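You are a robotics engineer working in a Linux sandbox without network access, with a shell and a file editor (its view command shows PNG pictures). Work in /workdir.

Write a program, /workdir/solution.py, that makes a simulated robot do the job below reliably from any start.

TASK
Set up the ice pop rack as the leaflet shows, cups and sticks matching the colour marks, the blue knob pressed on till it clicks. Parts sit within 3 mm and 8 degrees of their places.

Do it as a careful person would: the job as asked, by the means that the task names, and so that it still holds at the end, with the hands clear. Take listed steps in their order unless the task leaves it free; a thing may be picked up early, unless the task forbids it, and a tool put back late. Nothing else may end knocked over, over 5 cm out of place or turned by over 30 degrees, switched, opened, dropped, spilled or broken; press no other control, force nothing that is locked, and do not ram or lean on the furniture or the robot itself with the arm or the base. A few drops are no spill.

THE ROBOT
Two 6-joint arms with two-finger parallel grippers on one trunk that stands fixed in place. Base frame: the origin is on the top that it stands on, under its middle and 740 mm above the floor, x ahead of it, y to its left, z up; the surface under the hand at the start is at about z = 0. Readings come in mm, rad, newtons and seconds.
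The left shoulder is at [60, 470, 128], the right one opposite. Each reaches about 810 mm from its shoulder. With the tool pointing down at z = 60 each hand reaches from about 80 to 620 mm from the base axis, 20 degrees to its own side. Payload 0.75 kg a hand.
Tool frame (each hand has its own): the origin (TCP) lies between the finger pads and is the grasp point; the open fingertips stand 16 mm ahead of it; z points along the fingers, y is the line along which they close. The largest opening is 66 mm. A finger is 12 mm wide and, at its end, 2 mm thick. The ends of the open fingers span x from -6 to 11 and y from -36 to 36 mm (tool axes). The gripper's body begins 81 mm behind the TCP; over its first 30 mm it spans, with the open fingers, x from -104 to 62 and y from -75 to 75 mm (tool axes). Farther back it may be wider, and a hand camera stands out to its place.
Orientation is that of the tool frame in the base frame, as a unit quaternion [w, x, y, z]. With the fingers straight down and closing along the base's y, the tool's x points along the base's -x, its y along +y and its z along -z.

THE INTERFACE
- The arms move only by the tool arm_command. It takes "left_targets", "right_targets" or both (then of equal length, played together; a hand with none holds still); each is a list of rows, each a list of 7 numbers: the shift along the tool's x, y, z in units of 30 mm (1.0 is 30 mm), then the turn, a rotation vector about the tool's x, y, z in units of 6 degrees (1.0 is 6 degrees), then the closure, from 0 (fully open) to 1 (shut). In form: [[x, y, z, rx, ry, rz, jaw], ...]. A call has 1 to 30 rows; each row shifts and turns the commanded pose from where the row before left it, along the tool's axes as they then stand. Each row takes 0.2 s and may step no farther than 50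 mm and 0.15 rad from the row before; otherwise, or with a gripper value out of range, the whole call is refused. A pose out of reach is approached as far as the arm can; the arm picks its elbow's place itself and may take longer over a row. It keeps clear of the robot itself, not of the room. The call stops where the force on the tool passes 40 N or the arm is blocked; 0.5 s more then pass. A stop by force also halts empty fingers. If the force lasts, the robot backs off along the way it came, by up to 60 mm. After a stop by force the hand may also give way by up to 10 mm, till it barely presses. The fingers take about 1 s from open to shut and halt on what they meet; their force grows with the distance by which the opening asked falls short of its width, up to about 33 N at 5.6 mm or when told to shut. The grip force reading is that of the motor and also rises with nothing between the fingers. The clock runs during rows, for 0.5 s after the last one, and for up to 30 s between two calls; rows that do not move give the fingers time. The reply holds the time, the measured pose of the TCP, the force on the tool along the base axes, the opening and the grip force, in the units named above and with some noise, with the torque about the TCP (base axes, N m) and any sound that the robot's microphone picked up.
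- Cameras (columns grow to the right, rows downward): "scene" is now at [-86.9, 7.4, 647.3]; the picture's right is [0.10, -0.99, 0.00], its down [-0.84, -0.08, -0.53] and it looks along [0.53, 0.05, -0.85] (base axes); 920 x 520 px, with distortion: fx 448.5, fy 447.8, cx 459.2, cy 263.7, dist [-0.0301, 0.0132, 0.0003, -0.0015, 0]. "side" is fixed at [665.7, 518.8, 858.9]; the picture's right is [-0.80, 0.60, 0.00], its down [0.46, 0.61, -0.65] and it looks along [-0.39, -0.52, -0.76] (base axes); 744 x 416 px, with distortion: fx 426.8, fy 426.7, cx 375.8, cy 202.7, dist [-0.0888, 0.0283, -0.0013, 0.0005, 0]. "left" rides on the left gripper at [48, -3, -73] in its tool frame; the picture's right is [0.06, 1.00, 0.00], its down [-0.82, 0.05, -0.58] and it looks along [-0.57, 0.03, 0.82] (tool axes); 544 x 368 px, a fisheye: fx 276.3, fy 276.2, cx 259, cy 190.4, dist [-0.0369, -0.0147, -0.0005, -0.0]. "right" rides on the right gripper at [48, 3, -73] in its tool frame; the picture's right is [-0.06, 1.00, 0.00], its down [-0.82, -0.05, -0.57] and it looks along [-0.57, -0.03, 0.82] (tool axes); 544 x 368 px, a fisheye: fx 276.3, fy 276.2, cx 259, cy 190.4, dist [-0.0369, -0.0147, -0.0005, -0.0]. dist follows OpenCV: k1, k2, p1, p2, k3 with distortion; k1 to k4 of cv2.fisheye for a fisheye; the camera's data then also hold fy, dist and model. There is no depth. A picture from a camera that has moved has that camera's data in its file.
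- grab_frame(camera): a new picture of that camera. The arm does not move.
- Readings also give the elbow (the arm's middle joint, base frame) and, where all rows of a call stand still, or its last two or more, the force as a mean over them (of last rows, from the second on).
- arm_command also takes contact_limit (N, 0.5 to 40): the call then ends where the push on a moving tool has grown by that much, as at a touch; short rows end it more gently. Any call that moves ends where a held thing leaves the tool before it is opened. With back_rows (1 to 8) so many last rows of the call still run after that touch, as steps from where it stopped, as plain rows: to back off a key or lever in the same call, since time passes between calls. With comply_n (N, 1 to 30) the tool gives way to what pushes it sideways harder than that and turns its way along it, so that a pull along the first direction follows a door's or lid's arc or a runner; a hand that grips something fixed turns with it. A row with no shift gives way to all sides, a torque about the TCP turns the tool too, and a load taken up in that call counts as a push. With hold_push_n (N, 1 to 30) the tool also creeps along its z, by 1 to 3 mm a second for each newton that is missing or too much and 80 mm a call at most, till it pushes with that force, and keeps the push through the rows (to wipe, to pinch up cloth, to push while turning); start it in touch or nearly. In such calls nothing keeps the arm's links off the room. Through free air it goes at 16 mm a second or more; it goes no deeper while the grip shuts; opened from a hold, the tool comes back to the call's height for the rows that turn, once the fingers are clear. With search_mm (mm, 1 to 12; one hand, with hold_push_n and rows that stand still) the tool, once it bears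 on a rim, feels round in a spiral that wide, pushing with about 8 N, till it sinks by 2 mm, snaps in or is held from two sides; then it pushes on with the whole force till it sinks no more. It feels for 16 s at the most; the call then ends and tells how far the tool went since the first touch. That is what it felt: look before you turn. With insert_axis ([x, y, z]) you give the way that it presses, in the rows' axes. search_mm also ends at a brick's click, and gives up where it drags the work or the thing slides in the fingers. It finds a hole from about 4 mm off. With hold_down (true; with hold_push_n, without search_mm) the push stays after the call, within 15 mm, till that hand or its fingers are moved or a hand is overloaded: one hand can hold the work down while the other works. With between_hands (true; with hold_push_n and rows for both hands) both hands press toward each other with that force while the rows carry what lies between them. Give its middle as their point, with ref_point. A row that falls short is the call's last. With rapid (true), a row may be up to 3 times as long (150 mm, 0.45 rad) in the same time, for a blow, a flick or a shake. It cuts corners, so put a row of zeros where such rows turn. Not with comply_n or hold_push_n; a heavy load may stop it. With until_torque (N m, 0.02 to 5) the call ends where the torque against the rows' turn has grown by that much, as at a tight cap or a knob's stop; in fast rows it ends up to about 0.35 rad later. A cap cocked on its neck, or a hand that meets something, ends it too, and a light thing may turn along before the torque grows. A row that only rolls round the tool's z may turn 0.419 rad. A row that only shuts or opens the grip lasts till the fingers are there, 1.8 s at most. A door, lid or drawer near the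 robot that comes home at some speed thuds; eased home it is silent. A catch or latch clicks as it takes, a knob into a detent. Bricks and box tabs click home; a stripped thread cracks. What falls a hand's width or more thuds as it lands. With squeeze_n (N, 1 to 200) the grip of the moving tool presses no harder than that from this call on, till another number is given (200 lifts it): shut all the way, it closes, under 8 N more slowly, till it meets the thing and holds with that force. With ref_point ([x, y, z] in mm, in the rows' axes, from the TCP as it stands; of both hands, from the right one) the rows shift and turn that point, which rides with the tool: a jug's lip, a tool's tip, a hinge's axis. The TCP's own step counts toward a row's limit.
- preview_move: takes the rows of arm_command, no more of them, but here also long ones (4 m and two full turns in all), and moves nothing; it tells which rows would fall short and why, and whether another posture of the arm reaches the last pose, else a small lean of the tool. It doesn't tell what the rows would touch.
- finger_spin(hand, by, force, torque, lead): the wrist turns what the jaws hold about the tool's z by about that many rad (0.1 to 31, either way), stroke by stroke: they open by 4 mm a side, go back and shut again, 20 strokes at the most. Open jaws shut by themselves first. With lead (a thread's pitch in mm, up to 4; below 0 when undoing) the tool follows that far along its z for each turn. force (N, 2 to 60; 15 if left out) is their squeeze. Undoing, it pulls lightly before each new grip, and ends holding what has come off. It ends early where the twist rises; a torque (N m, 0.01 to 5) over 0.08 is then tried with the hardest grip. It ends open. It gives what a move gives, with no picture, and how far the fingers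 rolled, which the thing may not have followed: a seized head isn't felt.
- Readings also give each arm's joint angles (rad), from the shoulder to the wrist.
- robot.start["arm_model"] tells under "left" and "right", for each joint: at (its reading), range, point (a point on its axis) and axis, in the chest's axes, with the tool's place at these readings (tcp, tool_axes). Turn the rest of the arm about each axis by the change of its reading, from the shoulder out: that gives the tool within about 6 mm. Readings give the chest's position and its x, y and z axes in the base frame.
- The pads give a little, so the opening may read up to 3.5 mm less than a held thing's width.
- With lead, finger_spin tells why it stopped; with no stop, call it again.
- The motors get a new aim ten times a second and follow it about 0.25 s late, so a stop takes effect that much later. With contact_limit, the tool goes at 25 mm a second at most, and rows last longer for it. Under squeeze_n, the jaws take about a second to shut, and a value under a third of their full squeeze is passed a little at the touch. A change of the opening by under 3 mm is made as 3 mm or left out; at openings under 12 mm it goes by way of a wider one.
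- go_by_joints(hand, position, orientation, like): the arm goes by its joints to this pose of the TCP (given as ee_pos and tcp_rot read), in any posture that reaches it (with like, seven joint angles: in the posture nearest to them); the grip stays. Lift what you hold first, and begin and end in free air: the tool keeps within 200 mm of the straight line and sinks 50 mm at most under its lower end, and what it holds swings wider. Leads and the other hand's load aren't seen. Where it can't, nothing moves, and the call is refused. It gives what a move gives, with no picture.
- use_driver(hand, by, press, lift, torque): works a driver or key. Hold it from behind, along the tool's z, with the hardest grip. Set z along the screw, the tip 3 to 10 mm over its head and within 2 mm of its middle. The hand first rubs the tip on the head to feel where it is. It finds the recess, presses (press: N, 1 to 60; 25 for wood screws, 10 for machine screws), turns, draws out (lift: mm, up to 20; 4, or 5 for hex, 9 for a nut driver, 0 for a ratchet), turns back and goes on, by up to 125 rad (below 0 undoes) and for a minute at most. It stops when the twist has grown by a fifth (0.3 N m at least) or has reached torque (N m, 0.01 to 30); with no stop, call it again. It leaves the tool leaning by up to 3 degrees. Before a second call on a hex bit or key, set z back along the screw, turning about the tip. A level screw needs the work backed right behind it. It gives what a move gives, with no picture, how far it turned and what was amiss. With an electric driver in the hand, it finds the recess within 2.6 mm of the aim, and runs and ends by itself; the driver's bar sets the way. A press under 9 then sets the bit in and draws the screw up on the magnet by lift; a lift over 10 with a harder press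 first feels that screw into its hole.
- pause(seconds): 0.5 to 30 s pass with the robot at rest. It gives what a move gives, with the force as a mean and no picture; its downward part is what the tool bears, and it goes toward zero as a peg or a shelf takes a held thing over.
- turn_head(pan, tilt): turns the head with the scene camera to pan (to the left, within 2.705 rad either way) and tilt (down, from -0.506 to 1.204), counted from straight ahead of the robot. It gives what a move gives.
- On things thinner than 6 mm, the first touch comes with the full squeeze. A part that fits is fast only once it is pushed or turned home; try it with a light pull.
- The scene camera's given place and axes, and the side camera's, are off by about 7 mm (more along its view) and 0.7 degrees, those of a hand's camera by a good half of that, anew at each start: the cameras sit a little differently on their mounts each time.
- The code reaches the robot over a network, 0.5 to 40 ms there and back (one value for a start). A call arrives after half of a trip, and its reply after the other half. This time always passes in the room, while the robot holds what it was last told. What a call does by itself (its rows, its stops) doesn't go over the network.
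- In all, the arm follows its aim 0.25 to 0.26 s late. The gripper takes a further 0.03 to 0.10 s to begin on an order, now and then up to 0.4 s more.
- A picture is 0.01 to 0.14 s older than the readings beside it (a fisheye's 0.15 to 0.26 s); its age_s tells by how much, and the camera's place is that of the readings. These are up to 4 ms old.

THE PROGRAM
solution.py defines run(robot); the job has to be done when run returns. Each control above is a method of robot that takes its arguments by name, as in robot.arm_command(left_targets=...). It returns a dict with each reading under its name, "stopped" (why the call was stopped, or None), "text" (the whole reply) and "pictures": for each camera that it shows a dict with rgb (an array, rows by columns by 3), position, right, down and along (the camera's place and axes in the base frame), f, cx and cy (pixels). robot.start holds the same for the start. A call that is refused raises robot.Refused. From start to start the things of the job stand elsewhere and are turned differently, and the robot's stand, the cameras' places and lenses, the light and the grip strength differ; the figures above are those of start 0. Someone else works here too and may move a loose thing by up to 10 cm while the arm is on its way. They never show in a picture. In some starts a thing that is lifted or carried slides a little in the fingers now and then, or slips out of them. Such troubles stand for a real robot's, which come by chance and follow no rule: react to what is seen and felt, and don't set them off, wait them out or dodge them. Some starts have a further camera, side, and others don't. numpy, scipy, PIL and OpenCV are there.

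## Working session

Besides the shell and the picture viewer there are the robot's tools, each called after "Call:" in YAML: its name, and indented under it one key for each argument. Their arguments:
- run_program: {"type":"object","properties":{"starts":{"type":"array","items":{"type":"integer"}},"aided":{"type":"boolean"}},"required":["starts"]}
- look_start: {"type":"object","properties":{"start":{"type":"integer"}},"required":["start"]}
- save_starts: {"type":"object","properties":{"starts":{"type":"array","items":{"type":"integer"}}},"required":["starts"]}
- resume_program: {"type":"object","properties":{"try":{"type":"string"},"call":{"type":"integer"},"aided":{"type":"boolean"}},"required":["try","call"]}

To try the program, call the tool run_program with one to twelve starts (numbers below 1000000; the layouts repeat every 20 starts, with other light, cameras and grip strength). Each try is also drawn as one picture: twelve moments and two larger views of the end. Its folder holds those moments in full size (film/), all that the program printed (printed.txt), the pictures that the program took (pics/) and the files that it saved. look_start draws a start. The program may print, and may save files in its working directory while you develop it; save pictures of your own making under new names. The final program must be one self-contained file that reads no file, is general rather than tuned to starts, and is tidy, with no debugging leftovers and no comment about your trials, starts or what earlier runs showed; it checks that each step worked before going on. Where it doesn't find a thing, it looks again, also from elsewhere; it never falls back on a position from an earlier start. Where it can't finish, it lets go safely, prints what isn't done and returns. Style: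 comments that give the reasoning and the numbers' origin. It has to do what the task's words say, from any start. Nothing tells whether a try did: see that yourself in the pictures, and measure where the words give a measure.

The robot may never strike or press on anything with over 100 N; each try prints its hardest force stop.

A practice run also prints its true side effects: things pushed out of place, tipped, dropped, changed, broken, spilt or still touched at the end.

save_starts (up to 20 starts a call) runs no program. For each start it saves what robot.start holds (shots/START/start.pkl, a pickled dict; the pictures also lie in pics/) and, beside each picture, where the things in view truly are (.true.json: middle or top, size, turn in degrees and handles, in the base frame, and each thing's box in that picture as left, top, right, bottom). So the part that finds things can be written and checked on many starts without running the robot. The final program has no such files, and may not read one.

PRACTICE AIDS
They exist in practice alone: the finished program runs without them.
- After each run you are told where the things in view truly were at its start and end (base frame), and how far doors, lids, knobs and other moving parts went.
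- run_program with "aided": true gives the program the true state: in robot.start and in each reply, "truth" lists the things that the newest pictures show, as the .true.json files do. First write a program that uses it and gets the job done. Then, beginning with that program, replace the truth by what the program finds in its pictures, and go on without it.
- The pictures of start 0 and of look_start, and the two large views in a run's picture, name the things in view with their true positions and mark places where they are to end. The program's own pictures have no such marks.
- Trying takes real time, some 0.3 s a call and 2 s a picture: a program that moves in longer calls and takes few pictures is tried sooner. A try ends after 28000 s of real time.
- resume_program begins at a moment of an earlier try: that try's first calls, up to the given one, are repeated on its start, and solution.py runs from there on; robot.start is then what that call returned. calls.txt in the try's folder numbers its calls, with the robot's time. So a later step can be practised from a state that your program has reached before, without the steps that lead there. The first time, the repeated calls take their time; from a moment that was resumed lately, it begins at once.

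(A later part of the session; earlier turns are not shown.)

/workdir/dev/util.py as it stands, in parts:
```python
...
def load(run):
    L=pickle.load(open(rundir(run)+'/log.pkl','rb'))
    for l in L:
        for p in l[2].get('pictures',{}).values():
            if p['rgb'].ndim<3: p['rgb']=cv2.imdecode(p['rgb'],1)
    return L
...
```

Call:
run_program:
  starts: [212,213,214,215,216,217,218,219,223,234,236,238]

```text
start 212: the program ran to its end; ended at 744 s after 525 calls; force stops 0; side effects: none; picture: runs/045_start212/film.png
truly, at the start (base frame, mm): red ice pop cup middle [370.0, 289.0, 41.0], turned -90.0 degrees; red ice pop stick middle [273.0, -406.0, 48.0], turned -96.0 degrees; yellow ice pop cup middle [65.0, 259.0, 37.0], turned 11.0 degrees; yellow ice pop stick middle [530.0, -284.0, 48.0], turned -118.0 degrees; green ice pop cup middle [479.0, 245.0, 37.0], turned -22.0 degrees; green ice pop stick middle [285.0, -303.0, 48.0], turned -96.0 degrees; yellow ice pop cup middle [480.0, 60.0, 37.0], turned 140.0 degrees; yellow ice pop stick middle [279.0, -354.0, 48.0], turned -96.0 degrees; green ice pop cup middle [251.0, 114.0, 37.0], turned -168.0 degrees; green ice pop stick middle [481.0, -376.0, 48.0], turned -118.0 degrees; red ice pop cup middle [181.0, 144.0, 37.0], turned 126.0 degrees; red ice pop stick middle [505.0, -330.0, 48.0], turned -118.0 degrees; stick guide middle [275.0, -94.0, 18.0], turned -93.0 degrees; lock knob middle [103.0, -193.0, 13.0], turned 73.0 degrees; wooden rest middle [275.0, -94.0, 7.0], turned -93.0 degrees; stick rest middle [279.0, -354.0, 31.0], turned -96.0 degrees
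truly, at the end (base frame, mm): red ice pop cup middle [380.0, 58.0, 49.0], turned -91.0 degrees; red ice pop stick middle [379.0, -160.0, 80.0], turned -90.0 degrees; yellow ice pop cup middle [381.0, 20.0, 49.0], turned 90.0 degrees; yellow ice pop stick middle [379.0, 19.0, 80.0], turned -88.0 degrees; green ice pop cup middle [381.0, -18.0, 49.0], turned -90.0 degrees; green ice pop stick middle [380.0, -19.0, 80.0], turned -91.0 degrees; yellow ice pop cup middle [380.0, -82.0, 49.0], turned 91.0 degrees; yellow ice pop stick middle [379.0, -83.0, 80.0], turned -91.0 degrees; green ice pop cup middle [380.0, -121.0, 49.0], turned -90.0 degrees; green ice pop stick middle [379.0, -122.0, 80.0], turned -90.0 degrees; red ice pop cup middle [381.0, -158.0, 49.0], turned 90.0 degrees; red ice pop stick middle [379.0, 58.0, 80.0], turned -89.0 degrees; stick guide middle [379.0, -51.0, 90.0], turned -90.0 degrees; lock knob middle [380.0, -50.0, 108.0], turned 27.0 degrees; stick rest middle [279.0, -354.0, 31.0], turned -96.0 degrees; cup rest middle [270.0, 255.0, 33.0], turned -90.0 degrees
The rack is set up.

start 213: the program ran to its end; ended at 732 s after 516 calls; force stops 0; side effects: none; picture: runs/045_start213/film.png
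truly, at the start (base frame, mm): red ice pop cup middle [460.0, -166.0, 37.0], turned 76.0 degrees; red ice pop stick middle [246.0, -496.0, 48.0], turned -113.0 degrees; yellow ice pop cup middle [287.0, 185.0, 41.0], turned -95.0 degrees; yellow ice pop stick middle [468.0, -432.0, 48.0], turned -94.0 degrees; green ice pop cup middle [132.0, 87.0, 37.0], turned -82.0 degrees; green ice pop stick middle [287.0, -401.0, 48.0], turned -113.0 degrees; yellow ice pop cup middle [136.0, 250.0, 37.0], turned 120.0 degrees; yellow ice pop stick middle [267.0, -448.0, 48.0], turned -113.0 degrees; green ice pop cup middle [81.0, -69.0, 37.0], turned 99.0 degrees; green ice pop stick middle [461.0, -536.0, 48.0], turned -94.0 degrees; red ice pop cup middle [482.0, 27.0, 37.0], turned -142.0 degrees; red ice pop stick middle [464.0, -484.0, 48.0], turned -94.0 degrees; stick guide middle [278.0, -169.0, 18.0], turned -93.0 degrees; lock knob middle [196.0, -226.0, 13.0], turned -176.0 degrees; stick rest middle [267.0, -448.0, 31.0], turned -113.0 degrees; wooden rest middle [278.0, -169.0, 7.0], turned -93.0 degrees
truly, at the end (base frame, mm): red ice pop cup middle [380.0, -258.0, 49.0], turned 90.0 degrees; red ice pop stick middle [380.0, -258.0, 80.0], turned -90.0 degrees; yellow ice pop cup middle [380.0, -182.0, 49.0], turned -90.0 degrees; yellow ice pop stick middle [380.0, -80.0, 80.0], turned -90.0 degrees; green ice pop cup middle [380.0, -118.0, 49.0], turned -90.0 degrees; green ice pop stick middle [380.0, -117.0, 80.0], turned -89.0 degrees; yellow ice pop cup middle [380.0, -80.0, 49.0], turned 92.0 degrees; yellow ice pop stick middle [379.0, -182.0, 80.0], turned -90.0 degrees; green ice pop cup middle [379.0, -219.0, 49.0], turned 90.0 degrees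; green ice pop stick middle [380.0, -219.0, 80.0], turned 90.0 degrees; red ice pop cup middle [380.0, -42.0, 49.0], turned -91.0 degrees; red ice pop stick middle [380.0, -40.0, 80.0], turned -90.0 degrees; stick guide middle [379.0, -149.0, 90.0], turned -90.0 degrees; lock knob middle [380.0, -150.0, 108.0], turned 161.0 degrees; stick rest middle [265.0, -448.0, 31.0], turned -113.0 degrees; stick rest middle [465.0, -484.0, 31.0], turned -94.0 degrees
The rack is set up.

start 214: the program ran to its end; ended at 869 s after 622 calls; force stops 0; side effects: none; picture: runs/045_start214/film.png
truly, at the start (base frame, mm): red ice pop cup middle [446.0, 42.0, 37.0], turned -46.0 degrees; red ice pop stick middle [277.0, -347.0, 48.0], turned -90.0 degrees; yellow ice pop cup middle [485.0, 421.0, 37.0], turned 11.0 degrees; yellow ice pop stick middle [410.0, -211.0, 48.0], turned -80.0 degrees; green ice pop cup middle [421.0, 247.0, 37.0], turned -13.0 degrees; green ice pop stick middle [277.0, -243.0, 48.0], turned -90.0 degrees; yellow ice pop cup middle [408.0, 544.0, 37.0], turned 175.0 degrees; yellow ice pop stick middle [277.0, -295.0, 48.0], turned -90.0 degrees; green ice pop cup middle [91.0, 83.0, 37.0], turned -2.0 degrees; green ice pop stick middle [428.0, -314.0, 48.0], turned -80.0 degrees; red ice pop cup middle [8.0, 277.0, 37.0], turned -49.0 degrees; red ice pop stick middle [419.0, -263.0, 48.0], turned -80.0 degrees; stick guide middle [214.0, 15.0, 18.0], turned -87.0 degrees; lock knob middle [110.0, -60.0, 13.0], turned 59.0 degrees; stick rest middle [419.0, -263.0, 31.0], turned -80.0 degrees; stick rest middle [277.0, -295.0, 31.0], turned -90.0 degrees
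truly, at the end (base frame, mm): red ice pop cup middle [330.0, -58.0, 49.0], turned -90.0 degrees; red ice pop stick middle [330.0, -60.0, 80.0], turned -90.0 degrees; yellow ice pop cup middle [331.0, 18.0, 49.0], turned -90.0 degrees; yellow ice pop stick middle [330.0, 119.0, 80.0], turned -91.0 degrees; green ice pop cup middle [331.0, 82.0, 49.0], turned -91.0 degrees; green ice pop stick middle [330.0, 82.0, 80.0], turned -90.0 degrees; yellow ice pop cup middle [330.0, 119.0, 49.0], turned 90.0 degrees; yellow ice pop stick middle [330.0, 17.0, 80.0], turned -89.0 degrees; green ice pop cup middle [330.0, -20.0, 49.0], turned -91.0 degrees; green ice pop stick middle [330.0, -21.0, 80.0], turned -90.0 degrees; red ice pop cup middle [331.0, 158.0, 49.0], turned -91.0 degrees; red ice pop stick middle [330.0, 157.0, 80.0], turned -90.0 degrees; stick guide middle [331.0, 49.0, 90.0], turned -90.0 degrees; lock knob middle [330.0, 50.0, 108.0], turned 104.0 degrees; cup rest middle [220.0, 355.0, 33.0], turned -90.0 degrees; cup rest middle [335.0, 355.0, 33.0], turned -90.0 degrees
The rack is set up.

start 215: the program ran to its end; ended at 782 s after 542 calls; force stops 0; side effects: none; picture: runs/045_start215/film.png
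truly, at the start (base frame, mm): red ice pop cup middle [464.0, 271.0, 37.0], turned 169.0 degrees; red ice pop stick middle [311.0, -310.0, 48.0], turned -91.0 degrees; yellow ice pop cup middle [74.0, 309.0, 37.0], turned -21.0 degrees; yellow ice pop stick middle [501.0, -209.0, 48.0], turned -84.0 degrees; green ice pop cup middle [128.0, 91.0, 37.0], turned 85.0 degrees; green ice pop stick middle [313.0, -206.0, 48.0], turned -91.0 degrees; yellow ice pop cup middle [103.0, 161.0, 37.0], turned 39.0 degrees; yellow ice pop stick middle [312.0, -258.0, 48.0], turned -91.0 degrees; green ice pop cup middle [472.0, 198.0, 37.0], turned 59.0 degrees; green ice pop stick middle [511.0, -313.0, 48.0], turned -84.0 degrees; red ice pop cup middle [143.0, 256.0, 37.0], turned -96.0 degrees; red ice pop stick middle [506.0, -261.0, 48.0], turned -84.0 degrees; stick guide middle [266.0, 31.0, 18.0], turned -89.0 degrees; lock knob middle [172.0, -239.0, 13.0], turned 107.0 degrees; stick rest middle [312.0, -258.0, 31.0], turned -91.0 degrees; wooden rest middle [266.0, 31.0, 7.0], turned -89.0 degrees
truly, at the end (base frame, mm): red ice pop cup middle [380.0, 157.0, 49.0], turned 90.0 degrees; red ice pop stick middle [380.0, -59.0, 80.0], turned -90.0 degrees; yellow ice pop cup middle [381.0, 120.0, 49.0], turned -90.0 degrees; yellow ice pop stick middle [380.0, 119.0, 80.0], turned -89.0 degrees; green ice pop cup middle [381.0, -21.0, 49.0], turned 90.0 degrees; green ice pop stick middle [380.0, 81.0, 80.0], turned -91.0 degrees; yellow ice pop cup middle [380.0, 17.0, 49.0], turned 90.0 degrees; yellow ice pop stick middle [380.0, 17.0, 80.0], turned -89.0 degrees; green ice pop cup middle [380.0, 82.0, 49.0], turned 89.0 degrees; green ice pop stick middle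 [380.0, -21.0, 80.0], turned -91.0 degrees; red ice pop cup middle [380.0, -59.0, 49.0], turned -90.0 degrees; red ice pop stick middle [380.0, 158.0, 80.0], turned -91.0 degrees; stick guide middle [380.0, 50.0, 90.0], turned -90.0 degrees; lock knob middle [380.0, 50.0, 108.0], turned 153.0 degrees; cup rest middle [270.0, 355.0, 33.0], turned -90.0 degrees; cup rest middle [385.0, 355.0, 33.0], turned -90.0 degrees
The rack is set up.

start 216: the program ran to its end; ended at 829 s after 575 calls; force stops 0; side effects: none; picture: runs/045_start216/film.png
truly, at the start (base frame, mm): red ice pop cup middle [483.0, 229.0, 37.0], turned -80.0 degrees; red ice pop stick middle [227.0, -319.0, 48.0], turned -91.0 degrees; yellow ice pop cup middle [166.0, 257.0, 37.0], turned 28.0 degrees; yellow ice pop stick middle [540.0, -176.0, 48.0], turned -87.0 degrees; green ice pop cup middle [465.0, -77.0, 37.0], turned -169.0 degrees; green ice pop stick middle [229.0, -215.0, 48.0], turned -91.0 degrees; yellow ice pop cup middle [489.0, 329.0, 37.0], turned -2.0 degrees; yellow ice pop stick middle [228.0, -267.0, 48.0], turned -91.0 degrees; green ice pop cup middle [469.0, 481.0, 37.0], turned 113.0 degrees; green ice pop stick middle [546.0, -280.0, 48.0], turned -87.0 degrees; red ice pop cup middle [154.0, 161.0, 37.0], turned -116.0 degrees; red ice pop stick middle [543.0, -228.0, 48.0], turned -87.0 degrees; stick guide middle [255.0, 50.0, 18.0], turned -90.0 degrees; lock knob middle [320.0, -32.0, 13.0], turned 8.0 degrees; stick rest middle [228.0, -267.0, 31.0], turned -91.0 degrees; wooden rest middle [255.0, 50.0, 7.0], turned -90.0 degrees
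truly, at the end (base frame, mm): red ice pop cup middle [380.0, 158.0, 49.0], turned -89.0 degrees; red ice pop stick middle [380.0, -60.0, 80.0], turned -90.0 degrees; yellow ice pop cup middle [379.0, 18.0, 49.0], turned 90.0 degrees; yellow ice pop stick middle [381.0, 119.0, 80.0], turned -89.0 degrees; green ice pop cup middle [381.0, -20.0, 49.0], turned -91.0 degrees; green ice pop stick middle [381.0, 80.0, 80.0], turned -90.0 degrees; yellow ice pop cup middle [380.0, 120.0, 49.0], turned -90.0 degrees; yellow ice pop stick middle [381.0, 16.0, 80.0], turned -89.0 degrees; green ice pop cup middle [380.0, 82.0, 49.0], turned 90.0 degrees; green ice pop stick middle [380.0, -22.0, 80.0], turned -90.0 degrees; red ice pop cup middle [380.0, -58.0, 49.0], turned -90.0 degrees; red ice pop stick middle [380.0, 157.0, 80.0], turned -89.0 degrees; stick guide middle [380.0, 49.0, 90.0], turned -90.0 degrees; lock knob middle [380.0, 50.0, 108.0], turned -37.0 degrees; cup rest middle [270.0, 355.0, 33.0], turned -90.0 degrees; cup rest middle [385.0, 355.0, 33.0], turned -90.0 degrees
The rack is set up.

start 217: the program ran to its end; ended at 696 s after 486 calls; force stops 0; side effects: none; picture: runs/045_start217/film.png
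truly, at the start (base frame, mm): red ice pop cup middle [411.0, 294.0, 37.0], turned 11.0 degrees; red ice pop stick middle [233.0, -321.0, 48.0], turned -79.0 degrees; yellow ice pop cup middle [408.0, 478.0, 37.0], turned 151.0 degrees; yellow ice pop stick middle [365.0, -237.0, 48.0], turned -97.0 degrees; green ice pop cup middle [426.0, -73.0, 37.0], turned -102.0 degrees; green ice pop stick middle [213.0, -219.0, 48.0], turned -79.0 degrees; yellow ice pop cup middle [92.0, 102.0, 37.0], turned -141.0 degrees; yellow ice pop stick middle [223.0, -270.0, 48.0], turned -79.0 degrees; green ice pop cup middle [448.0, 373.0, 37.0], turned 122.0 degrees; green ice pop stick middle [352.0, -340.0, 48.0], turned -97.0 degrees; red ice pop cup middle [92.0, 233.0, 37.0], turned -69.0 degrees; red ice pop stick middle [359.0, -289.0, 48.0], turned -97.0 degrees; stick guide middle [217.0, -4.0, 18.0], turned -84.0 degrees; lock knob middle [133.0, -92.0, 13.0], turned 12.0 degrees; stick rest middle [359.0, -289.0, 31.0], turned -97.0 degrees; stick rest middle [223.0, -270.0, 31.0], turned -79.0 degrees
truly, at the end (base frame, mm): red ice pop cup middle [330.0, 108.0, 49.0], turned -90.0 degrees; red ice pop stick middle [332.0, -108.0, 80.0], turned -90.0 degrees; yellow ice pop cup middle [331.0, 71.0, 49.0], turned 90.0 degrees; yellow ice pop stick middle [330.0, 71.0, 80.0], turned -90.0 degrees; green ice pop cup middle [331.0, -71.0, 49.0], turned -90.0 degrees; green ice pop stick middle [332.0, 32.0, 80.0], turned -90.0 degrees; yellow ice pop cup middle [331.0, -33.0, 49.0], turned -90.0 degrees; yellow ice pop stick middle [330.0, -33.0, 80.0], turned -90.0 degrees; green ice pop cup middle [331.0, 32.0, 49.0], turned 90.0 degrees; green ice pop stick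 middle [332.0, -71.0, 80.0], turned -90.0 degrees; red ice pop cup middle [329.0, -107.0, 49.0], turned -90.0 degrees; red ice pop stick middle [330.0, 107.0, 80.0], turned -90.0 degrees; stick guide middle [331.0, 0.0, 90.0], turned -90.0 degrees; lock knob middle [330.0, 0.0, 108.0], turned 34.0 degrees; cup rest middle [220.0, 305.0, 33.0], turned -90.0 degrees; cup rest middle [335.0, 305.0, 33.0], turned -90.0 degrees
The rack is set up.

start 218: the program ran to its end; ended at 845 s after 583 calls; force stops 0; side effects: none; picture: runs/045_start218/film.png
truly, at the start (base frame, mm): red ice pop cup middle [479.0, 366.0, 37.0], turned -19.0 degrees; red ice pop stick middle [326.0, -325.0, 48.0], turned -78.0 degrees; yellow ice pop cup middle [127.0, 155.0, 37.0], turned -27.0 degrees; yellow ice pop stick middle [429.0, -214.0, 48.0], turned -89.0 degrees; green ice pop cup middle [261.0, 509.0, 37.0], turned 83.0 degrees; green ice pop stick middle [305.0, -223.0, 48.0], turned -78.0 degrees; yellow ice pop cup middle [506.0, 138.0, 37.0], turned 108.0 degrees; yellow ice pop stick middle [315.0, -274.0, 48.0], turned -78.0 degrees; green ice pop cup middle [149.0, 281.0, 37.0], turned 172.0 degrees; green ice pop stick middle [430.0, -318.0, 48.0], turned -89.0 degrees; red ice pop cup middle [413.0, 234.0, 38.0], turned 96.0 degrees; red ice pop stick middle [429.0, -266.0, 48.0], turned -89.0 degrees; stick guide middle [251.0, 67.0, 18.0], turned -91.0 degrees; lock knob middle [165.0, -213.0, 13.0], turned -177.0 degrees; wooden rest middle [251.0, 67.0, 7.0], turned -91.0 degrees; stick rest middle [315.0, -274.0, 31.0], turned -78.0 degrees
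truly, at the end (base frame, mm): red ice pop cup middle [380.0, 158.0, 49.0], turned -90.0 degrees; red ice pop stick middle [381.0, -57.0, 80.0], turned -91.0 degrees; yellow ice pop cup middle [379.0, 121.0, 49.0], turned -90.0 degrees; yellow ice pop stick middle [380.0, 121.0, 80.0], turned -91.0 degrees; green ice pop cup middle [379.0, 82.0, 49.0], turned -90.0 degrees; green ice pop stick middle [381.0, 82.0, 80.0], turned -90.0 degrees; yellow ice pop cup middle [380.0, 17.0, 49.0], turned 90.0 degrees; yellow ice pop stick middle [381.0, 19.0, 80.0], turned -90.0 degrees; green ice pop cup middle [381.0, -20.0, 49.0], turned 89.0 degrees; green ice pop stick middle [380.0, -19.0, 80.0], turned -90.0 degrees; red ice pop cup middle [380.0, -58.0, 49.0], turned -91.0 degrees; red ice pop stick middle [381.0, 158.0, 80.0], turned -91.0 degrees; stick guide middle [381.0, 51.0, 90.0], turned -90.0 degrees; lock knob middle [380.0, 50.0, 108.0], turned 140.0 degrees; cup rest middle [270.0, 355.0, 33.0], turned -90.0 degrees; cup rest middle [385.0, 355.0, 33.0], turned -90.0 degrees
The rack is set up.

start 219: the program ran to its end; ended at 871 s after 612 calls; force stops 0; side effects: none; picture: runs/045_start219/film.png
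truly, at the start (base frame, mm): red ice pop cup middle [493.0, 225.0, 37.0], turned -144.0 degrees; red ice pop stick middle [325.0, -341.0, 48.0], turned -81.0 degrees; yellow ice pop cup middle [123.0, 13.0, 37.0], turned -12.0 degrees; yellow ice pop stick middle [473.0, -246.0, 48.0], turned -98.0 degrees; green ice pop cup middle [450.0, 116.0, 37.0], turned -110.0 degrees; green ice pop stick middle [309.0, -238.0, 48.0], turned -81.0 degrees; yellow ice pop cup middle [191.0, 301.0, 37.0], turned -5.0 degrees; yellow ice pop stick middle [317.0, -290.0, 48.0], turned -81.0 degrees; green ice pop cup middle [230.0, 466.0, 37.0], turned 34.0 degrees; green ice pop stick middle [458.0, -349.0, 48.0], turned -98.0 degrees; red ice pop cup middle [143.0, 218.0, 37.0], turned -18.0 degrees; red ice pop stick middle [465.0, -297.0, 48.0], turned -98.0 degrees; stick guide middle [244.0, 20.0, 18.0], turned -94.0 degrees; lock knob middle [503.0, 3.0, 13.0], turned -123.0 degrees; wooden rest middle [244.0, 20.0, 7.0], turned -94.0 degrees; cup rest middle [385.0, 305.0, 33.0], turned -90.0 degrees
truly, at the end (base frame, mm): red ice pop cup middle [380.0, 109.0, 49.0], turned 90.0 degrees; red ice pop stick middle [379.0, -108.0, 80.0], turned -90.0 degrees; yellow ice pop cup middle [381.0, -31.0, 49.0], turned -90.0 degrees; yellow ice pop stick middle [379.0, 70.0, 80.0], turned -90.0 degrees; green ice pop cup middle [381.0, -70.0, 49.0], turned -90.0 degrees; green ice pop stick middle [379.0, 32.0, 80.0], turned -90.0 degrees; yellow ice pop cup middle [380.0, 70.0, 49.0], turned -90.0 degrees; yellow ice pop stick middle [379.0, -32.0, 80.0], turned -91.0 degrees; green ice pop cup middle [380.0, 32.0, 49.0], turned -90.0 degrees; green ice pop stick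 middle [380.0, -70.0, 80.0], turned -90.0 degrees; red ice pop cup middle [381.0, -109.0, 49.0], turned 90.0 degrees; red ice pop stick middle [380.0, 108.0, 80.0], turned -90.0 degrees; stick guide middle [379.0, 0.0, 90.0], turned -90.0 degrees; lock knob middle [380.0, 0.0, 108.0], turned -146.0 degrees; cup rest middle [270.0, 305.0, 33.0], turned -90.0 degrees; stick rest middle [316.0, -290.0, 31.0], turned -81.0 degrees
The rack is set up.

start 223: the program ran to its end; ended at 973 s after 639 calls; force stops 0; side effects: none; picture: runs/045_start223/film.png
truly, at the start (base frame, mm): red ice pop cup middle [195.0, 329.0, 37.0], turned 173.0 degrees; red ice pop stick middle [253.0, -317.0, 48.0], turned -111.0 degrees; yellow ice pop cup middle [153.0, 166.0, 37.0], turned -55.0 degrees; yellow ice pop stick middle [548.0, -204.0, 48.0], turned -105.0 degrees; green ice pop cup middle [485.0, 44.0, 37.0], turned -133.0 degrees; green ice pop stick middle [290.0, -220.0, 48.0], turned -111.0 degrees; yellow ice pop cup middle [454.0, 241.0, 13.0], turned 36.0 degrees; yellow ice pop stick middle [272.0, -269.0, 48.0], turned -111.0 degrees; green ice pop cup middle [475.0, 361.0, 37.0], turned 72.0 degrees; green ice pop stick middle [521.0, -304.0, 48.0], turned -105.0 degrees; red ice pop cup middle [52.0, 151.0, 37.0], turned -28.0 degrees; red ice pop stick middle [534.0, -254.0, 48.0], turned -105.0 degrees; stick guide middle [274.0, 15.0, 18.0], turned -89.0 degrees; lock knob middle [417.0, -162.0, 13.0], turned -159.0 degrees; stick rest middle [272.0, -269.0, 31.0], turned -111.0 degrees; cup rest middle [270.0, 355.0, 33.0], turned -90.0 degrees
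truly, at the end (base frame, mm): red ice pop cup middle [380.0, 158.0, 49.0], turned 90.0 degrees; red ice pop stick middle [381.0, -58.0, 80.0], turned -90.0 degrees; yellow ice pop cup middle [381.0, 18.0, 49.0], turned -91.0 degrees; yellow ice pop stick middle [380.0, 120.0, 80.0], turned -90.0 degrees; green ice pop cup middle [380.0, -20.0, 49.0], turned -90.0 degrees; green ice pop stick middle [381.0, 82.0, 80.0], turned -90.0 degrees; yellow ice pop cup middle [381.0, 119.0, 49.0], turned 89.0 degrees; yellow ice pop stick middle [381.0, 18.0, 80.0], turned -88.0 degrees; green ice pop cup middle [379.0, 82.0, 49.0], turned -91.0 degrees; green ice pop stick middle [381.0, -20.0, 80.0], turned -90.0 degrees; red ice pop cup middle [380.0, -58.0, 49.0], turned 88.0 degrees; red ice pop stick middle [381.0, 158.0, 80.0], turned -91.0 degrees; stick guide middle [381.0, 50.0, 90.0], turned -90.0 degrees; lock knob middle [380.0, 50.0, 108.0], turned -135.0 degrees; cup rest middle [270.0, 355.0, 33.0], turned -90.0 degrees; cup rest middle [385.0, 355.0, 33.0], turned -90.0 degrees
The rack is set up.

start 234: the program ran to its end; ended at 851 s after 598 calls; force stops 0; side effects: none; picture: runs/045_start234/film.png
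truly, at the start (base frame, mm): red ice pop cup middle [446.0, 42.0, 37.0], turned -46.0 degrees; red ice pop stick middle [277.0, -347.0, 48.0], turned -90.0 degrees; yellow ice pop cup middle [485.0, 421.0, 37.0], turned 11.0 degrees; yellow ice pop stick middle [410.0, -211.0, 48.0], turned -80.0 degrees; green ice pop cup middle [421.0, 247.0, 37.0], turned -13.0 degrees; green ice pop stick middle [277.0, -243.0, 48.0], turned -90.0 degrees; yellow ice pop cup middle [408.0, 544.0, 37.0], turned 175.0 degrees; yellow ice pop stick middle [277.0, -295.0, 48.0], turned -90.0 degrees; green ice pop cup middle [91.0, 83.0, 37.0], turned -2.0 degrees; green ice pop stick middle [428.0, -314.0, 48.0], turned -80.0 degrees; red ice pop cup middle [8.0, 277.0, 37.0], turned -49.0 degrees; red ice pop stick middle [419.0, -262.0, 48.0], turned -80.0 degrees; stick guide middle [214.0, 15.0, 18.0], turned -87.0 degrees; lock knob middle [110.0, -60.0, 13.0], turned 59.0 degrees; stick rest middle [419.0, -262.0, 31.0], turned -80.0 degrees; stick rest middle [277.0, -295.0, 31.0], turned -90.0 degrees
truly, at the end (base frame, mm): red ice pop cup middle [330.0, -58.0, 49.0], turned -90.0 degrees; red ice pop stick middle [329.0, -60.0, 80.0], turned -90.0 degrees; yellow ice pop cup middle [330.0, 18.0, 49.0], turned -90.0 degrees; yellow ice pop stick middle [331.0, 120.0, 80.0], turned -89.0 degrees; green ice pop cup middle [330.0, 83.0, 49.0], turned -90.0 degrees; green ice pop stick middle [329.0, 81.0, 80.0], turned -90.0 degrees; yellow ice pop cup middle [330.0, 119.0, 49.0], turned 90.0 degrees; yellow ice pop stick middle [330.0, 16.0, 80.0], turned -91.0 degrees; green ice pop cup middle [331.0, -20.0, 49.0], turned -90.0 degrees; green ice pop stick middle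 [330.0, -20.0, 80.0], turned -90.0 degrees; red ice pop cup middle [330.0, 158.0, 49.0], turned -91.0 degrees; red ice pop stick middle [331.0, 157.0, 80.0], turned -90.0 degrees; stick guide middle [330.0, 49.0, 90.0], turned -90.0 degrees; lock knob middle [330.0, 50.0, 108.0], turned 82.0 degrees; cup rest middle [220.0, 355.0, 33.0], turned -90.0 degrees; cup rest middle [335.0, 355.0, 33.0], turned -90.0 degrees
The rack is set up.

start 236: the program ran to its end; ended at 870 s after 628 calls; force stops 0; side effects: none; picture: runs/045_start236/film.png
truly, at the start (base frame, mm): red ice pop cup middle [483.0, 229.0, 37.0], turned -80.0 degrees; red ice pop stick middle [227.0, -319.0, 48.0], turned -91.0 degrees; yellow ice pop cup middle [166.0, 257.0, 37.0], turned 28.0 degrees; yellow ice pop stick middle [540.0, -176.0, 48.0], turned -87.0 degrees; green ice pop cup middle [465.0, -77.0, 37.0], turned -169.0 degrees; green ice pop stick middle [229.0, -215.0, 48.0], turned -91.0 degrees; yellow ice pop cup middle [489.0, 329.0, 37.0], turned -2.0 degrees; yellow ice pop stick middle [228.0, -267.0, 48.0], turned -91.0 degrees; green ice pop cup middle [469.0, 481.0, 37.0], turned 113.0 degrees; green ice pop stick middle [546.0, -280.0, 48.0], turned -87.0 degrees; red ice pop cup middle [154.0, 161.0, 37.0], turned -116.0 degrees; red ice pop stick middle [543.0, -228.0, 48.0], turned -87.0 degrees; stick guide middle [255.0, 50.0, 18.0], turned -90.0 degrees; lock knob middle [320.0, -32.0, 13.0], turned 8.0 degrees; wooden rest middle [255.0, 50.0, 7.0], turned -90.0 degrees; stick rest middle [228.0, -267.0, 31.0], turned -91.0 degrees
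truly, at the end (base frame, mm): red ice pop cup middle [380.0, 159.0, 49.0], turned -90.0 degrees; red ice pop stick middle [379.0, -59.0, 80.0], turned -90.0 degrees; yellow ice pop cup middle [380.0, 18.0, 49.0], turned 92.0 degrees; yellow ice pop stick middle [379.0, 119.0, 80.0], turned -89.0 degrees; green ice pop cup middle [379.0, -21.0, 49.0], turned -90.0 degrees; green ice pop stick middle [379.0, 81.0, 80.0], turned -91.0 degrees; yellow ice pop cup middle [381.0, 120.0, 49.0], turned -91.0 degrees; yellow ice pop stick middle [379.0, 18.0, 80.0], turned -92.0 degrees; green ice pop cup middle [380.0, 82.0, 49.0], turned 89.0 degrees; green ice pop stick middle [379.0, -20.0, 80.0], turned -90.0 degrees; red ice pop cup middle [380.0, -58.0, 49.0], turned -90.0 degrees; red ice pop stick middle [380.0, 157.0, 80.0], turned -90.0 degrees; stick guide middle [380.0, 50.0, 90.0], turned -90.0 degrees; lock knob middle [380.0, 50.0, 108.0], turned -38.0 degrees; cup rest middle [270.0, 355.0, 33.0], turned -90.0 degrees; cup rest middle [385.0, 355.0, 33.0], turned -90.0 degrees
The rack is set up.

start 238: the program ran to its end; ended at 886 s after 616 calls; force stops 1, the hardest at 40 N; side effects: none; picture: runs/045_start238/film.png
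truly, at the start (base frame, mm): red ice pop cup middle [479.0, 366.0, 37.0], turned -19.0 degrees; red ice pop stick middle [326.0, -325.0, 48.0], turned -78.0 degrees; yellow ice pop cup middle [127.0, 155.0, 37.0], turned -27.0 degrees; yellow ice pop stick middle [429.0, -214.0, 48.0], turned -89.0 degrees; green ice pop cup middle [261.0, 509.0, 37.0], turned 83.0 degrees; green ice pop stick middle [305.0, -223.0, 48.0], turned -78.0 degrees; yellow ice pop cup middle [506.0, 138.0, 37.0], turned 108.0 degrees; yellow ice pop stick middle [315.0, -274.0, 48.0], turned -78.0 degrees; green ice pop cup middle [149.0, 281.0, 37.0], turned 172.0 degrees; green ice pop stick middle [430.0, -318.0, 48.0], turned -89.0 degrees; red ice pop cup middle [413.0, 234.0, 38.0], turned 96.0 degrees; red ice pop stick middle [429.0, -266.0, 48.0], turned -89.0 degrees; stick guide middle [251.0, 67.0, 18.0], turned -91.0 degrees; lock knob middle [165.0, -213.0, 13.0], turned -177.0 degrees; stick rest middle [315.0, -274.0, 31.0], turned -78.0 degrees; stick rest middle [429.0, -266.0, 31.0], turned -89.0 degrees
truly, at the end (base frame, mm): red ice pop cup middle [380.0, 158.0, 49.0], turned -90.0 degrees; red ice pop stick middle [380.0, -58.0, 80.0], turned -90.0 degrees; yellow ice pop cup middle [380.0, 120.0, 49.0], turned -90.0 degrees; yellow ice pop stick middle [380.0, 120.0, 80.0], turned -89.0 degrees; green ice pop cup middle [381.0, 82.0, 49.0], turned -90.0 degrees; green ice pop stick middle [380.0, 82.0, 80.0], turned -90.0 degrees; yellow ice pop cup middle [380.0, 19.0, 49.0], turned 90.0 degrees; yellow ice pop stick middle [381.0, 17.0, 80.0], turned -90.0 degrees; green ice pop cup middle [381.0, -21.0, 49.0], turned 90.0 degrees; green ice pop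 stick middle [380.0, -20.0, 80.0], turned -91.0 degrees; red ice pop cup middle [380.0, -58.0, 49.0], turned -89.0 degrees; red ice pop stick middle [380.0, 158.0, 80.0], turned -90.0 degrees; stick guide middle [381.0, 50.0, 90.0], turned -90.0 degrees; lock knob middle [380.0, 50.0, 108.0], turned 114.0 degrees; cup rest middle [270.0, 355.0, 33.0], turned -90.0 degrees; cup rest middle [385.0, 355.0, 33.0], turned -90.0 degrees
The rack is set up.
```

```bash
cd /workdir; ls runs/045_start238 | head; head -c 900 runs/045_start238/calls.txt; echo; grep -il "stop\|left the tool" runs/04[45]_start*/calls.txt runs/04[45]_start*/printed.txt; cat runs/045_start238/printed.txt; cat dev/pics.py; ls runs/045_start238/pics | head -5; cat runs/045_start238/pics/$(ls runs/045_start238/pics | grep json | sed -n 10p)
```

```text
calls.txt
film
film.png
pics
printed.txt
solution.py
1 0.8 s go_by_joints
2 4.6 s arm_command
3 5.3 s go_by_joints
4 9.1 s arm_command
5 9.1 s grab_frame
6 18.4 s arm_command
7 18.5 s grab_frame
8 23.3 s arm_command
9 23.3 s grab_frame
10 28.6 s arm_command
11 28.6 s grab_frame
12 35.7 s arm_command
13 40.1 s arm_command
14 40.1 s grab_frame
15 44.7 s arm_command
16 44.7 s grab_frame
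17 49.5 s arm_command
18 49.6 s grab_frame
19 63.2 s arm_command
20 66.3 s arm_command
21 66.4 s grab_frame
22 68.2 s arm_command
23 68.3 s grab_frame
24 69.5 s arm_command
25 70.7 s arm_command
26 71.8 s arm_command
27 73.0 s arm_command
28 74.4 s arm_command
29 76.1 s arm_command
30 80.7 s arm_command
31 80.8 s grab_frame
32 82.3 s arm_command
33 82.3 s grab_frame
34 83.6 s arm_command
35 84.8 s arm_command
36 85.9 s arm_command
37 87.1 s arm_command
38 88.2 s arm_command
39 89.4 s arm_command
40 90.5 s arm_command
41 91.7 s arm_command
42 92.8 s arm_command
The rack is set up.
# python pics.py RUNDIR cols scale name... -> /tmp/a.png of a run's own pictures
import sys,cv2,numpy as np,glob
d,cols,k=sys.argv[1],int(sys.argv[2]),float(sys.argv[3]);ims=[]
for a in sys.argv[4:]:
    f=glob.glob(f'/workdir/runs/{d}/pics/{int(a):03d}_*.png')[0];im=cv2.imread(f)
    if 'scene' not in f: im=im[::-1,::-1]
    im=cv2.resize(im,(int(544*k),int(368*k)),interpolation=cv2.INTER_AREA).copy();cv2.putText(im,f.split('/')[-1][:-4],(5,16),0,.5,(255,255,255),2);ims.append(im)
while len(ims)%cols: ims.append(ims[0]*0)
cv2.imwrite('/tmp/a.png',np.vstack([np.hstack(ims[i:i+cols]) for i in range(0,len(ims),cols)]))
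000_left.json
000_left.png
000_right.json
000_right.png
000_scene.json
{"position": [239.6, -43.3, 267.7], "right": [-0.1138, 0.9935, -0.0006], "down": [0.7608, 0.0876, 0.6431], "along": [0.6389, 0.0727, -0.7658], "f": 276.3, "cx": 259.0, "cy": 190.4, "fy": 276.2, "dist": [-0.0369, -0.0147, -0.0005, -0.0], "model": "fisheye", "age_s": 0.211}
```

```bash
cd /workdir; cat src/60_arm.py
```

```text
# ---------------------------------------------------------------- moving a soft arm

ROW_UNITS = np.repeat([30, 6 * DEG], 3)             # of arm_command
STIFFNESS = np.array([60, 200, 500, 40, 150, 10])   # of the joints in N m a radian: measured force over lag


class Slipped(Exception):
    """The part has left the fingers."""


def jacobian(hand, q, point):
    """Shift of a point of the tool and turn of the tool, in the base axes, for a radian at each joint."""
    T = tool_at(hand, q)
    return np.column_stack([miss(T, tool_at(hand, q + d), point) / 1e-5 for d in 1e-5 * np.eye(6)])


def miss(T, goal, point):
    return np.r_[apply(goal, point) - apply(T, point), Rotation.from_matrix(goal[:3, :3] @ T[:3, :3].T).as_rotvec()]


class Lag:
    """How far each joint's aim has to lead the joint, which friction and the arm's weight hold back.

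    The lead is weights . (1, load, way, way * |load|), with way = +-1 as the joint turns. Friction is never quite
    the same, so a Kalman filter learns the weights. It begins with typical differences of aim and reading, in mrad."""
    WEIGHTS = [(0, 0, 2, 0), (8, -22, 5, 12), (3, -8, 7, 0), (0, 0, 4, 0), (0, 0, 5, 0), (0, 0, 3.5, 0)]
    SPREADS = [(3, 1, 1, 1), (12, 25, 3, 4), (8, 20, 3, 3), (3, 20, 2, 3), (4, 30, 2, 5), (3, 1, 2, 1)]
    SCATTER = np.array([1.0, 1.5, 2.0, 3.0, 3.0, 3.0]) / 1000   # of where a joint comes to rest

    def __init__(self, hand):
        self.hand = hand
        self.weights = np.array(self.WEIGHTS) / 1000
        self.spread = np.array([np.diag(np.square(s)) for s in np.array(self.SPREADS) / 1000])

    def terms(self, q, way):
        load = -jacobian(self.hand, q, (0, 0, -100))[2] / 500
        return np.c_[np.ones(6), load, way, way * np.abs(load)]

    def lead(self, q, way):
        return (self.weights * self.terms(q, way)).sum(1)

    def learn(self, q, way, lead):
        for j, terms in enumerate(self.terms(q, way)):
            if way[j]:
                self.spread[j] += np.diag([0.7, 0, 0.4, 0]) ** 2 * self.SCATTER[j] ** 2
                gain = self.spread[j] @ terms / (terms @ self.spread[j] @ terms + self.SCATTER[j] ** 2)
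                self.weights[j] += gain * np.clip(lead[j] - self.weights[j] @ terms, -0.03, 0.03)
                self.spread[j] -= np.outer(gain, terms @ self.spread[j])


class Arm:
    """One arm. `angles` are as read, `q` and `tool` as they truly are, and `aim` is what the motors were told."""

    def __init__(self, robot, hand):
        self.robot, self.hand = robot, hand
        self.offsets, self.mount, self.lag = np.zeros(6), camera_mount(hand), Lag(hand)
        self.jaw = 0.0
        self.load = self.grip = None   # the thing in the fingers, and its pose in the tool's frame
        self.width = 0.0               # the opening with which it was taken
        self.drift = np.zeros(3)       # how far off its place this hand's camera has lately seen the rack
        self.clicked = False
        self.read(robot.start)
        self.aim, self.adrift = self.angles, True

    def read(self, reply):
        self.reply = reply
        self.angles, self.opening = joints_read(self.hand, reply), reply[self.hand + "_width"]
        self.lift = reply[self.hand + "_contact_force"][2]
        # The knob snaps as it locks, and pops if it is pulled off again.
        heard = str(reply.get("heard"))
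        self.clicked = (self.clicked or "snap" in heard or "click" in heard) and "pop" not in heard

    @property
    def q(self):
        return self.angles + self.offsets

    @property
    def tool(self):
        return tool_at(self.hand, self.q)

    def bodies(self, q=None, opening=None):
        q = self.q if q is None else q
        own = arm_bodies(self.hand, q, self.opening if opening is None else opening)
        return own + ([(self.load.kind.hull, own[0][1] @ self.grip)] if self.load else [])

    def send(self, aims, **options):
        """Give the motors these aims, a row for each, or more where one would be too long.
        Gives whether the rows ran to their end."""
        chain = [self.aim]
        for aim in aims:
            far, turn = gap(tool_at(self.hand, chain[-1]), tool_at(self.hand, aim))
            chain += list(np.linspace(chain[-1], aim, 2 + int(max(far / 45, turn / 0.135)))[1:])
        poses = [tool_at(self.hand, aim) for aim in chain]
        rows = [[*(as_nudge(inv(a) @ b) / ROW_UNITS).tolist(), self.jaw] for a, b in zip(poses, poses[1:])]
        for first in range(0, len(rows), 30):
            self.read(self.robot.arm_command(**{self.hand + "_targets": rows[first:first + 30]}, **options))
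            stopped = self.reply["stopped"] or "out of reach" in self.reply["text"]
            self.aim = chain[min(first + 30, len(rows))]
            if stopped:
                note("stop", stopped)  #D
                self.aim, self.adrift = self.angles, True
            if self.load and self.opening < self.width - 6:
                raise Slipped
            if stopped:
                return False
        return True

    def anchor(self):
        """Rows are steps from the last aim, which a stop leaves unsure; this gives the arm an outright one."""
        if self.adrift:
            T = tool_at(self.hand, self.aim)
            turn = np.roll(Rotation.from_matrix(T[:3, :3]).as_quat(), 1)
            with contextlib.suppress(self.robot.Refused):
                self.read(self.robot.go_by_joints(hand=self.hand, position=T[:3, 3].tolist(), orientation=turn.tolist(),
                                                  like=list(self.reply[self.hand + "_joint angles"])))
                self.adrift = False

    def aim_for(self, q, way, held):
        """The aim that takes each joint to q going that way. One with no way keeps its aim, and friction holds it."""
        return np.where(way != 0, q - self.offsets + self.lag.lead(q, way), held)

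    def follow(self, path):
        """Take the joints through a list of true angles."""
        self.anchor()
        path = np.vstack([self.q, path])
        ways = np.sign(np.diff(path, axis=0)) * (np.abs(path - path[0]).max(0) > Lag.SCATTER / 3)
        aims = [self.aim]
        for q, way in zip(path, [ways[0], *ways]):
            aims.append(self.aim_for(q, way, aims[-1]))
        done = self.send(aims[1:] + aims[-1:])
        if done:
            self.lag.learn(self.q, ways[-1], self.aim - self.angles)
        return done

    def glide(self, T, stride=15.0):
        """Move the tool straight to T, by `stride` mm a row, unless a joint would meet its end or whip round."""
        far, turn = gap(self.tool, T)
        shares = np.linspace(0, 1, 2 + int(max(far / stride, turn / 0.06)))[1:]
        path = [joints_for(self.hand, between(self.tool, T, s)) for s in shares]
        smooth = min(map(leeway, path)) > -0.04 and np.abs(np.diff([self.q, *path], axis=0)).max() < 0.35
        return smooth and self.follow(path)

    def feel(self, T, stride, push=7.0):
        """Move the tool straight to T, `stride` mm a call, or till it is held back. Gives whether it got there."""
        start, far = self.tool, gap(self.tool, T)[0]
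        way = unit(T[:3, 3] - start[:3, 3])

        def track(s):
            return joints_for(self.hand, shifted(between(start, T, min(s / far, 1)), max(s - far, 0) * way))

        return self.grope(track, way, far, stride, push)

    def dip(self, by):
        """Like feel, but by the shoulder alone, and with the first 9 mm in one go. Friction keeps the other joints
        where they are, so the tool strays by half a mm, not by three; and its arc is nearly upright, since the work
        lies about as high as the shoulder. It gives up early, since pressing beside a seat jogs the seated parts."""
        start = self.q
        return self.grope(lambda s: swung(self.hand, start, -s), -UP, by, 4, 7, trail=7, along=5)

    def grope(self, track, way, far, stride, push, trail=9.0, along=0.0):
        """Follow track(mm) -> angles till the tool has gone `far` along `way`, bears `push` N more, trails or strays.
        The robot's own stop at a touch is of no use here: each joint that turns round changes the force read by
        up to 25 N. Only its upward part stays steady on the way down, at 4 to 10 N."""
        self.anchor()
        start, q, got, calm = self.tool[:3, 3], self.q, 0.0, 10.0
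        # A joint that is to stay is aimed at the middle of its friction's band, where it is safest from jolts.
        held = self.angles + self.lag.lead(q, np.zeros(6))
        while got < far - 0.5:
            along += np.clip(far - got, 1, stride)
            goal = track(along)
            ways = np.sign(goal - q) * (np.abs(goal - q) > Lag.SCATTER / 5)
            if not self.send([self.aim_for(q + share * (goal - q), ways, held) for share in (0.3, 0.7, 1)]):
                return False
            q, held = np.where(ways != 0, goal, q), self.aim
            got, calm = (self.tool[:3, 3] - start) @ way, min(calm, max(self.lift, 4))
            note("feel", along, got, far, self.tool[:3, 3] - start, self.reply[self.hand + "_contact_force"])  #D
            if along > got + trail or self.lift > calm + push or norm(self.tool[:3, 3] - start - got * way) > 15:
                break
        return got >= far - 0.5

    def trim(self, T, point, tolerance, tries=4):
        """Bring a point of the tool and the tool's turn to T, within tolerances along and about the base axes.
        Each joint that moves adds its own scatter, so only those move that are worth it."""
        for _ in range(tries):
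            error = miss(self.tool, T, point) / tolerance
            if np.abs(error).max() < 1:
                return True
            J = jacobian(self.hand, self.q, point) / np.array(tolerance)[:, None]
            options = []
            for used in itertools.product((0, 1), repeat=6):
                step = np.linalg.lstsq(J * used, error, rcond=None)[0] * used
                options.append((norm(J @ step - error) ** 2 + norm(J * used * Lag.SCATTER) ** 2 / 2, step))
            step = min(options, key=lambda o: o[0])[1]
            if not step.any() or leeway(self.q + step) < -0.04 or not self.follow([self.q + step]):
                break
        return np.abs(miss(self.tool, T, point) / tolerance).max() < 1

    def close_in(self, T):
        """Bring the open fingers from about 20 mm back to a grasp at T. Gives whether they got there."""
        self.trim(backed_off(T, 20), PAD, (1.5, 1.5, 4, 0.03, 0.03, 0.03))
        if gap(self.tool, backed_off(T, 20))[0] < 8:
            self.feel(T, 7)
        note("at grasp", miss(self.tool, T, PAD) * [1, 1, 1, 57, 57, 57])  #D
        return norm(miss(self.tool, T, PAD)[:3]) < 5 and self.trim(T, PAD, (2.5, 2.5, 1.5, 0.05, 0.05, 0.05))

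    def bend(self, q):
        """How far the aims have to lead for the fingertips to push down by a newton. Each joint is a spring of its own,
        so an aim that is merely lower would push outward nearly as hard as down."""
        return -jacobian(self.hand, q, PAD)[2] / 1000 / STIFFNESS

    def wipe(self, by, force):
        """Move the fingertips sideways while they push down."""
        path = [joints_for(self.hand, shifted(self.tool, s * by)) for s in np.linspace(0, 1, 2 + int(norm(by) / 6))]
        ways = np.sign(np.gradient(path, axis=0))
        self.send([self.aim_for(q, way, self.aim) + force * self.bend(q) for q, way in zip(path, ways)])

    def press(self, limit):
        """Push straight down till something clicks or the force read passes `limit`, and ease off again."""
        aim, bend = self.aim, self.bend(self.q)
        for force in range(8, 70, 4):
            if self.clicked or self.lift > limit:
                break
            if not self.send([aim + force * bend]):
                return
            note("press", force, self.tool[:3, 3], self.reply[self.hand + "_contact_force"], self.reply[self.hand + "_torque"], (self.aim - self.angles) * 1000)  #D
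        self.send([aim])

    def set_jaws(self, opening):
        self.jaw = float(1 - min(opening, WIDEST) / WIDEST)
        self.send([self.aim])
```

```bash
cd /workdir; for d in runs/04[45]_start*; do echo -n "$(basename $d): "; awk '$4=="go_by_joints" && $1>3 {printf "%s@%ss ", $1, $2}' $d/calls.txt; echo; done; ls runs/045_start238/pics | sed -n '8,400p' | grep png | tr '\n' ' ' | cut -c1-300; cat dev/ims.py
```

```text
044_start200: 93@171.2s 
044_start201: 
044_start202: 
044_start203: 
044_start204: 
044_start205: 
044_start206: 
044_start207: 
044_start208: 
044_start209: 
044_start210: 
044_start211: 
045_start212: 
045_start213: 
045_start214: 
045_start215: 
045_start216: 
045_start217: 
045_start218: 
045_start219: 245@391.9s 
045_start223: 
045_start234: 
045_start236: 
045_start238: 287@443.0s 
000_side.png 006_scene.png 009_left.png 011_left.png 014_left.png 018_right.png 021_right.png 023_right.png 027_left.png 030_left.png 040_left.png 042_left.png 058_left.png 060_scene.png 062_left.png 065_left.png 076_left.png 079_left.png 096_left.png 099_scene.png 101_left.png 103_left.png 114_left
# python ims.py cols scale RUN/START:CALL ... -> /tmp/a.png of the dev overlays
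import sys,glob,cv2,numpy as np
cols,k=int(sys.argv[1]),float(sys.argv[2]);ims=[]
for a in sys.argv[3:]:
    r,c=a.split(':');r,s=r.split('/')
    f=sorted(glob.glob(f'/workdir/runs/{int(r):03d}_start{s}/v{int(c):04d}_*.jpg'))[0];im=cv2.imread(f)
    im=cv2.resize(im,(int(1088*k),int(736*k)),interpolation=cv2.INTER_AREA);cv2.putText(im,a,(5,20),0,.6,(255,255,255),2);ims.append(im)
while len(ims)%cols: ims.append(ims[0]*0)
cv2.imwrite('/tmp/a.png',np.vstack([np.hstack(ims[i:i+cols]) for i in range(0,len(ims),cols)]))
```

```bash
cd /workdir; for s in 044_start200:84:100 045_start219:232:252 045_start238:276:296; do IFS=: read d a b <<< "$s"; echo "== $d"; sed -n "${a},${b}p" runs/$d/calls.txt | awk '{printf "%s:%s:%s  ", $1,$2,substr($4,1,4)}'; echo; python - <<E
import glob,json
L=[l.split() for l in open('/workdir/runs/$d/calls.txt')]
g=[int(l[0]) for l in L if l[3]=='grab_frame']
P=[p for p in sorted(glob.glob('/workdir/runs/$d/pics/*.png')) if not p.split('/')[-1].startswith('000')]
print(len(g),len(P))
for c,p in zip(g,P):
    if $a-14<=c<=$b+14: print(c,p.split('/')[-1],json.load(open(p[:-3]+'json'))['position'])
E
done
```

```text
== 044_start200
84:158.2:grab  85:160.0:arm_  86:160.0:grab  87:161.2:arm_  88:162.3:arm_  89:163.4:arm_  90:164.9:arm_  91:166.6:arm_  92:170.4:arm_  93:171.2:go_b  94:172.7:arm_  95:177.3:arm_  96:177.3:grab  97:184.0:arm_  98:184.0:grab  99:189.9:arm_  100:189.9:grab  
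110 110
80 099_left.png [326.7, 67.0, 207.3]
82 101_scene.png [-88.8, 5.5, 645.1]
84 103_left.png [4.0, 139.7, 195.8]
86 105_left.png [8.1, 135.7, 163.9]
96 117_scene.png [-88.8, 5.5, 645.1]
98 119_right.png [154.6, 55.9, 212.1]
100 122_scene.png [-88.8, 5.5, 645.1]
102 124_right.png [192.9, -19.0, 227.6]
104 126_right.png [190.3, -22.8, 192.5]
112 136_right.png [323.3, -65.2, 243.8]
114 138_right.png [323.4, -64.7, 233.8]
== 045_start219
232:373.5:arm_  233:373.5:grab  234:379.3:arm_  235:379.4:grab  236:381.1:arm_  237:381.2:grab  238:382.4:arm_  239:383.6:arm_  240:384.7:arm_  241:385.9:arm_  242:387.3:arm_  243:389.0:arm_  244:391.2:arm_  245:391.9:go_b  246:393.5:arm_  247:398.1:arm_  248:398.1:grab  249:404.3:arm_  250:404.3:grab  251:406.1:arm_  252:406.1:grab  
127 127
231 263_left.png [389.0, 20.0, 159.4]
233 266_scene.png [-88.0, 6.4, 646.1]
235 268_left.png [244.1, 94.8, 148.8]
237 270_left.png [245.1, 89.9, 117.6]
248 282_scene.png [-88.0, 6.4, 646.1]
250 284_left.png [267.7, 79.5, 147.6]
252 286_left.png [268.2, 74.0, 116.0]
261 296_left.png [331.5, 68.6, 202.7]
264 299_left.png [379.2, 68.3, 194.0]
== 045_start238
276:433.4:arm_  277:434.6:arm_  278:435.3:arm_  279:436.1:arm_  280:436.8:arm_  281:437.6:arm_  282:438.3:arm_  283:439.1:arm_  284:439.8:arm_  285:440.9:arm_  286:442.2:arm_  287:443.0:go_b  288:445.1:arm_  289:445.2:grab  290:450.0:arm_  291:450.1:grab  292:455.4:arm_  293:455.4:grab  294:457.6:arm_  295:457.7:grab  296:458.9:arm_  
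119 119
271 305_right.png [358.2, -18.6, 216.9]
274 308_right.png [356.4, -13.9, 203.9]
289 323_right.png [356.7, -24.9, 222.5]
291 325_scene.png [-96.8, 12.6, 638.8]
293 327_right.png [427.3, -356.1, 192.8]
295 329_right.png [430.1, -343.0, 160.4]
305 339_right.png [381.8, -54.3, 243.4]
310 345_right.png [380.4, -55.2, 237.2]
```

```bash
cd /workdir; dev/py pics.py 044_start200 4 0.6 101 105 117 119; cp /tmp/a.png /tmp/b.png; dev/py pics.py 045_start219 4 0.6 266 270 282 284; cp /tmp/a.png /tmp/c.png; dev/py pics.py 045_start238 4 0.6 305 308 323 325; python -c "
import cv2,numpy as np
cv2.imwrite('/tmp/a.png',np.vstack([cv2.imread('/tmp/'+x+'.png') for x in 'bca']))"
```

```text
(no output)
```

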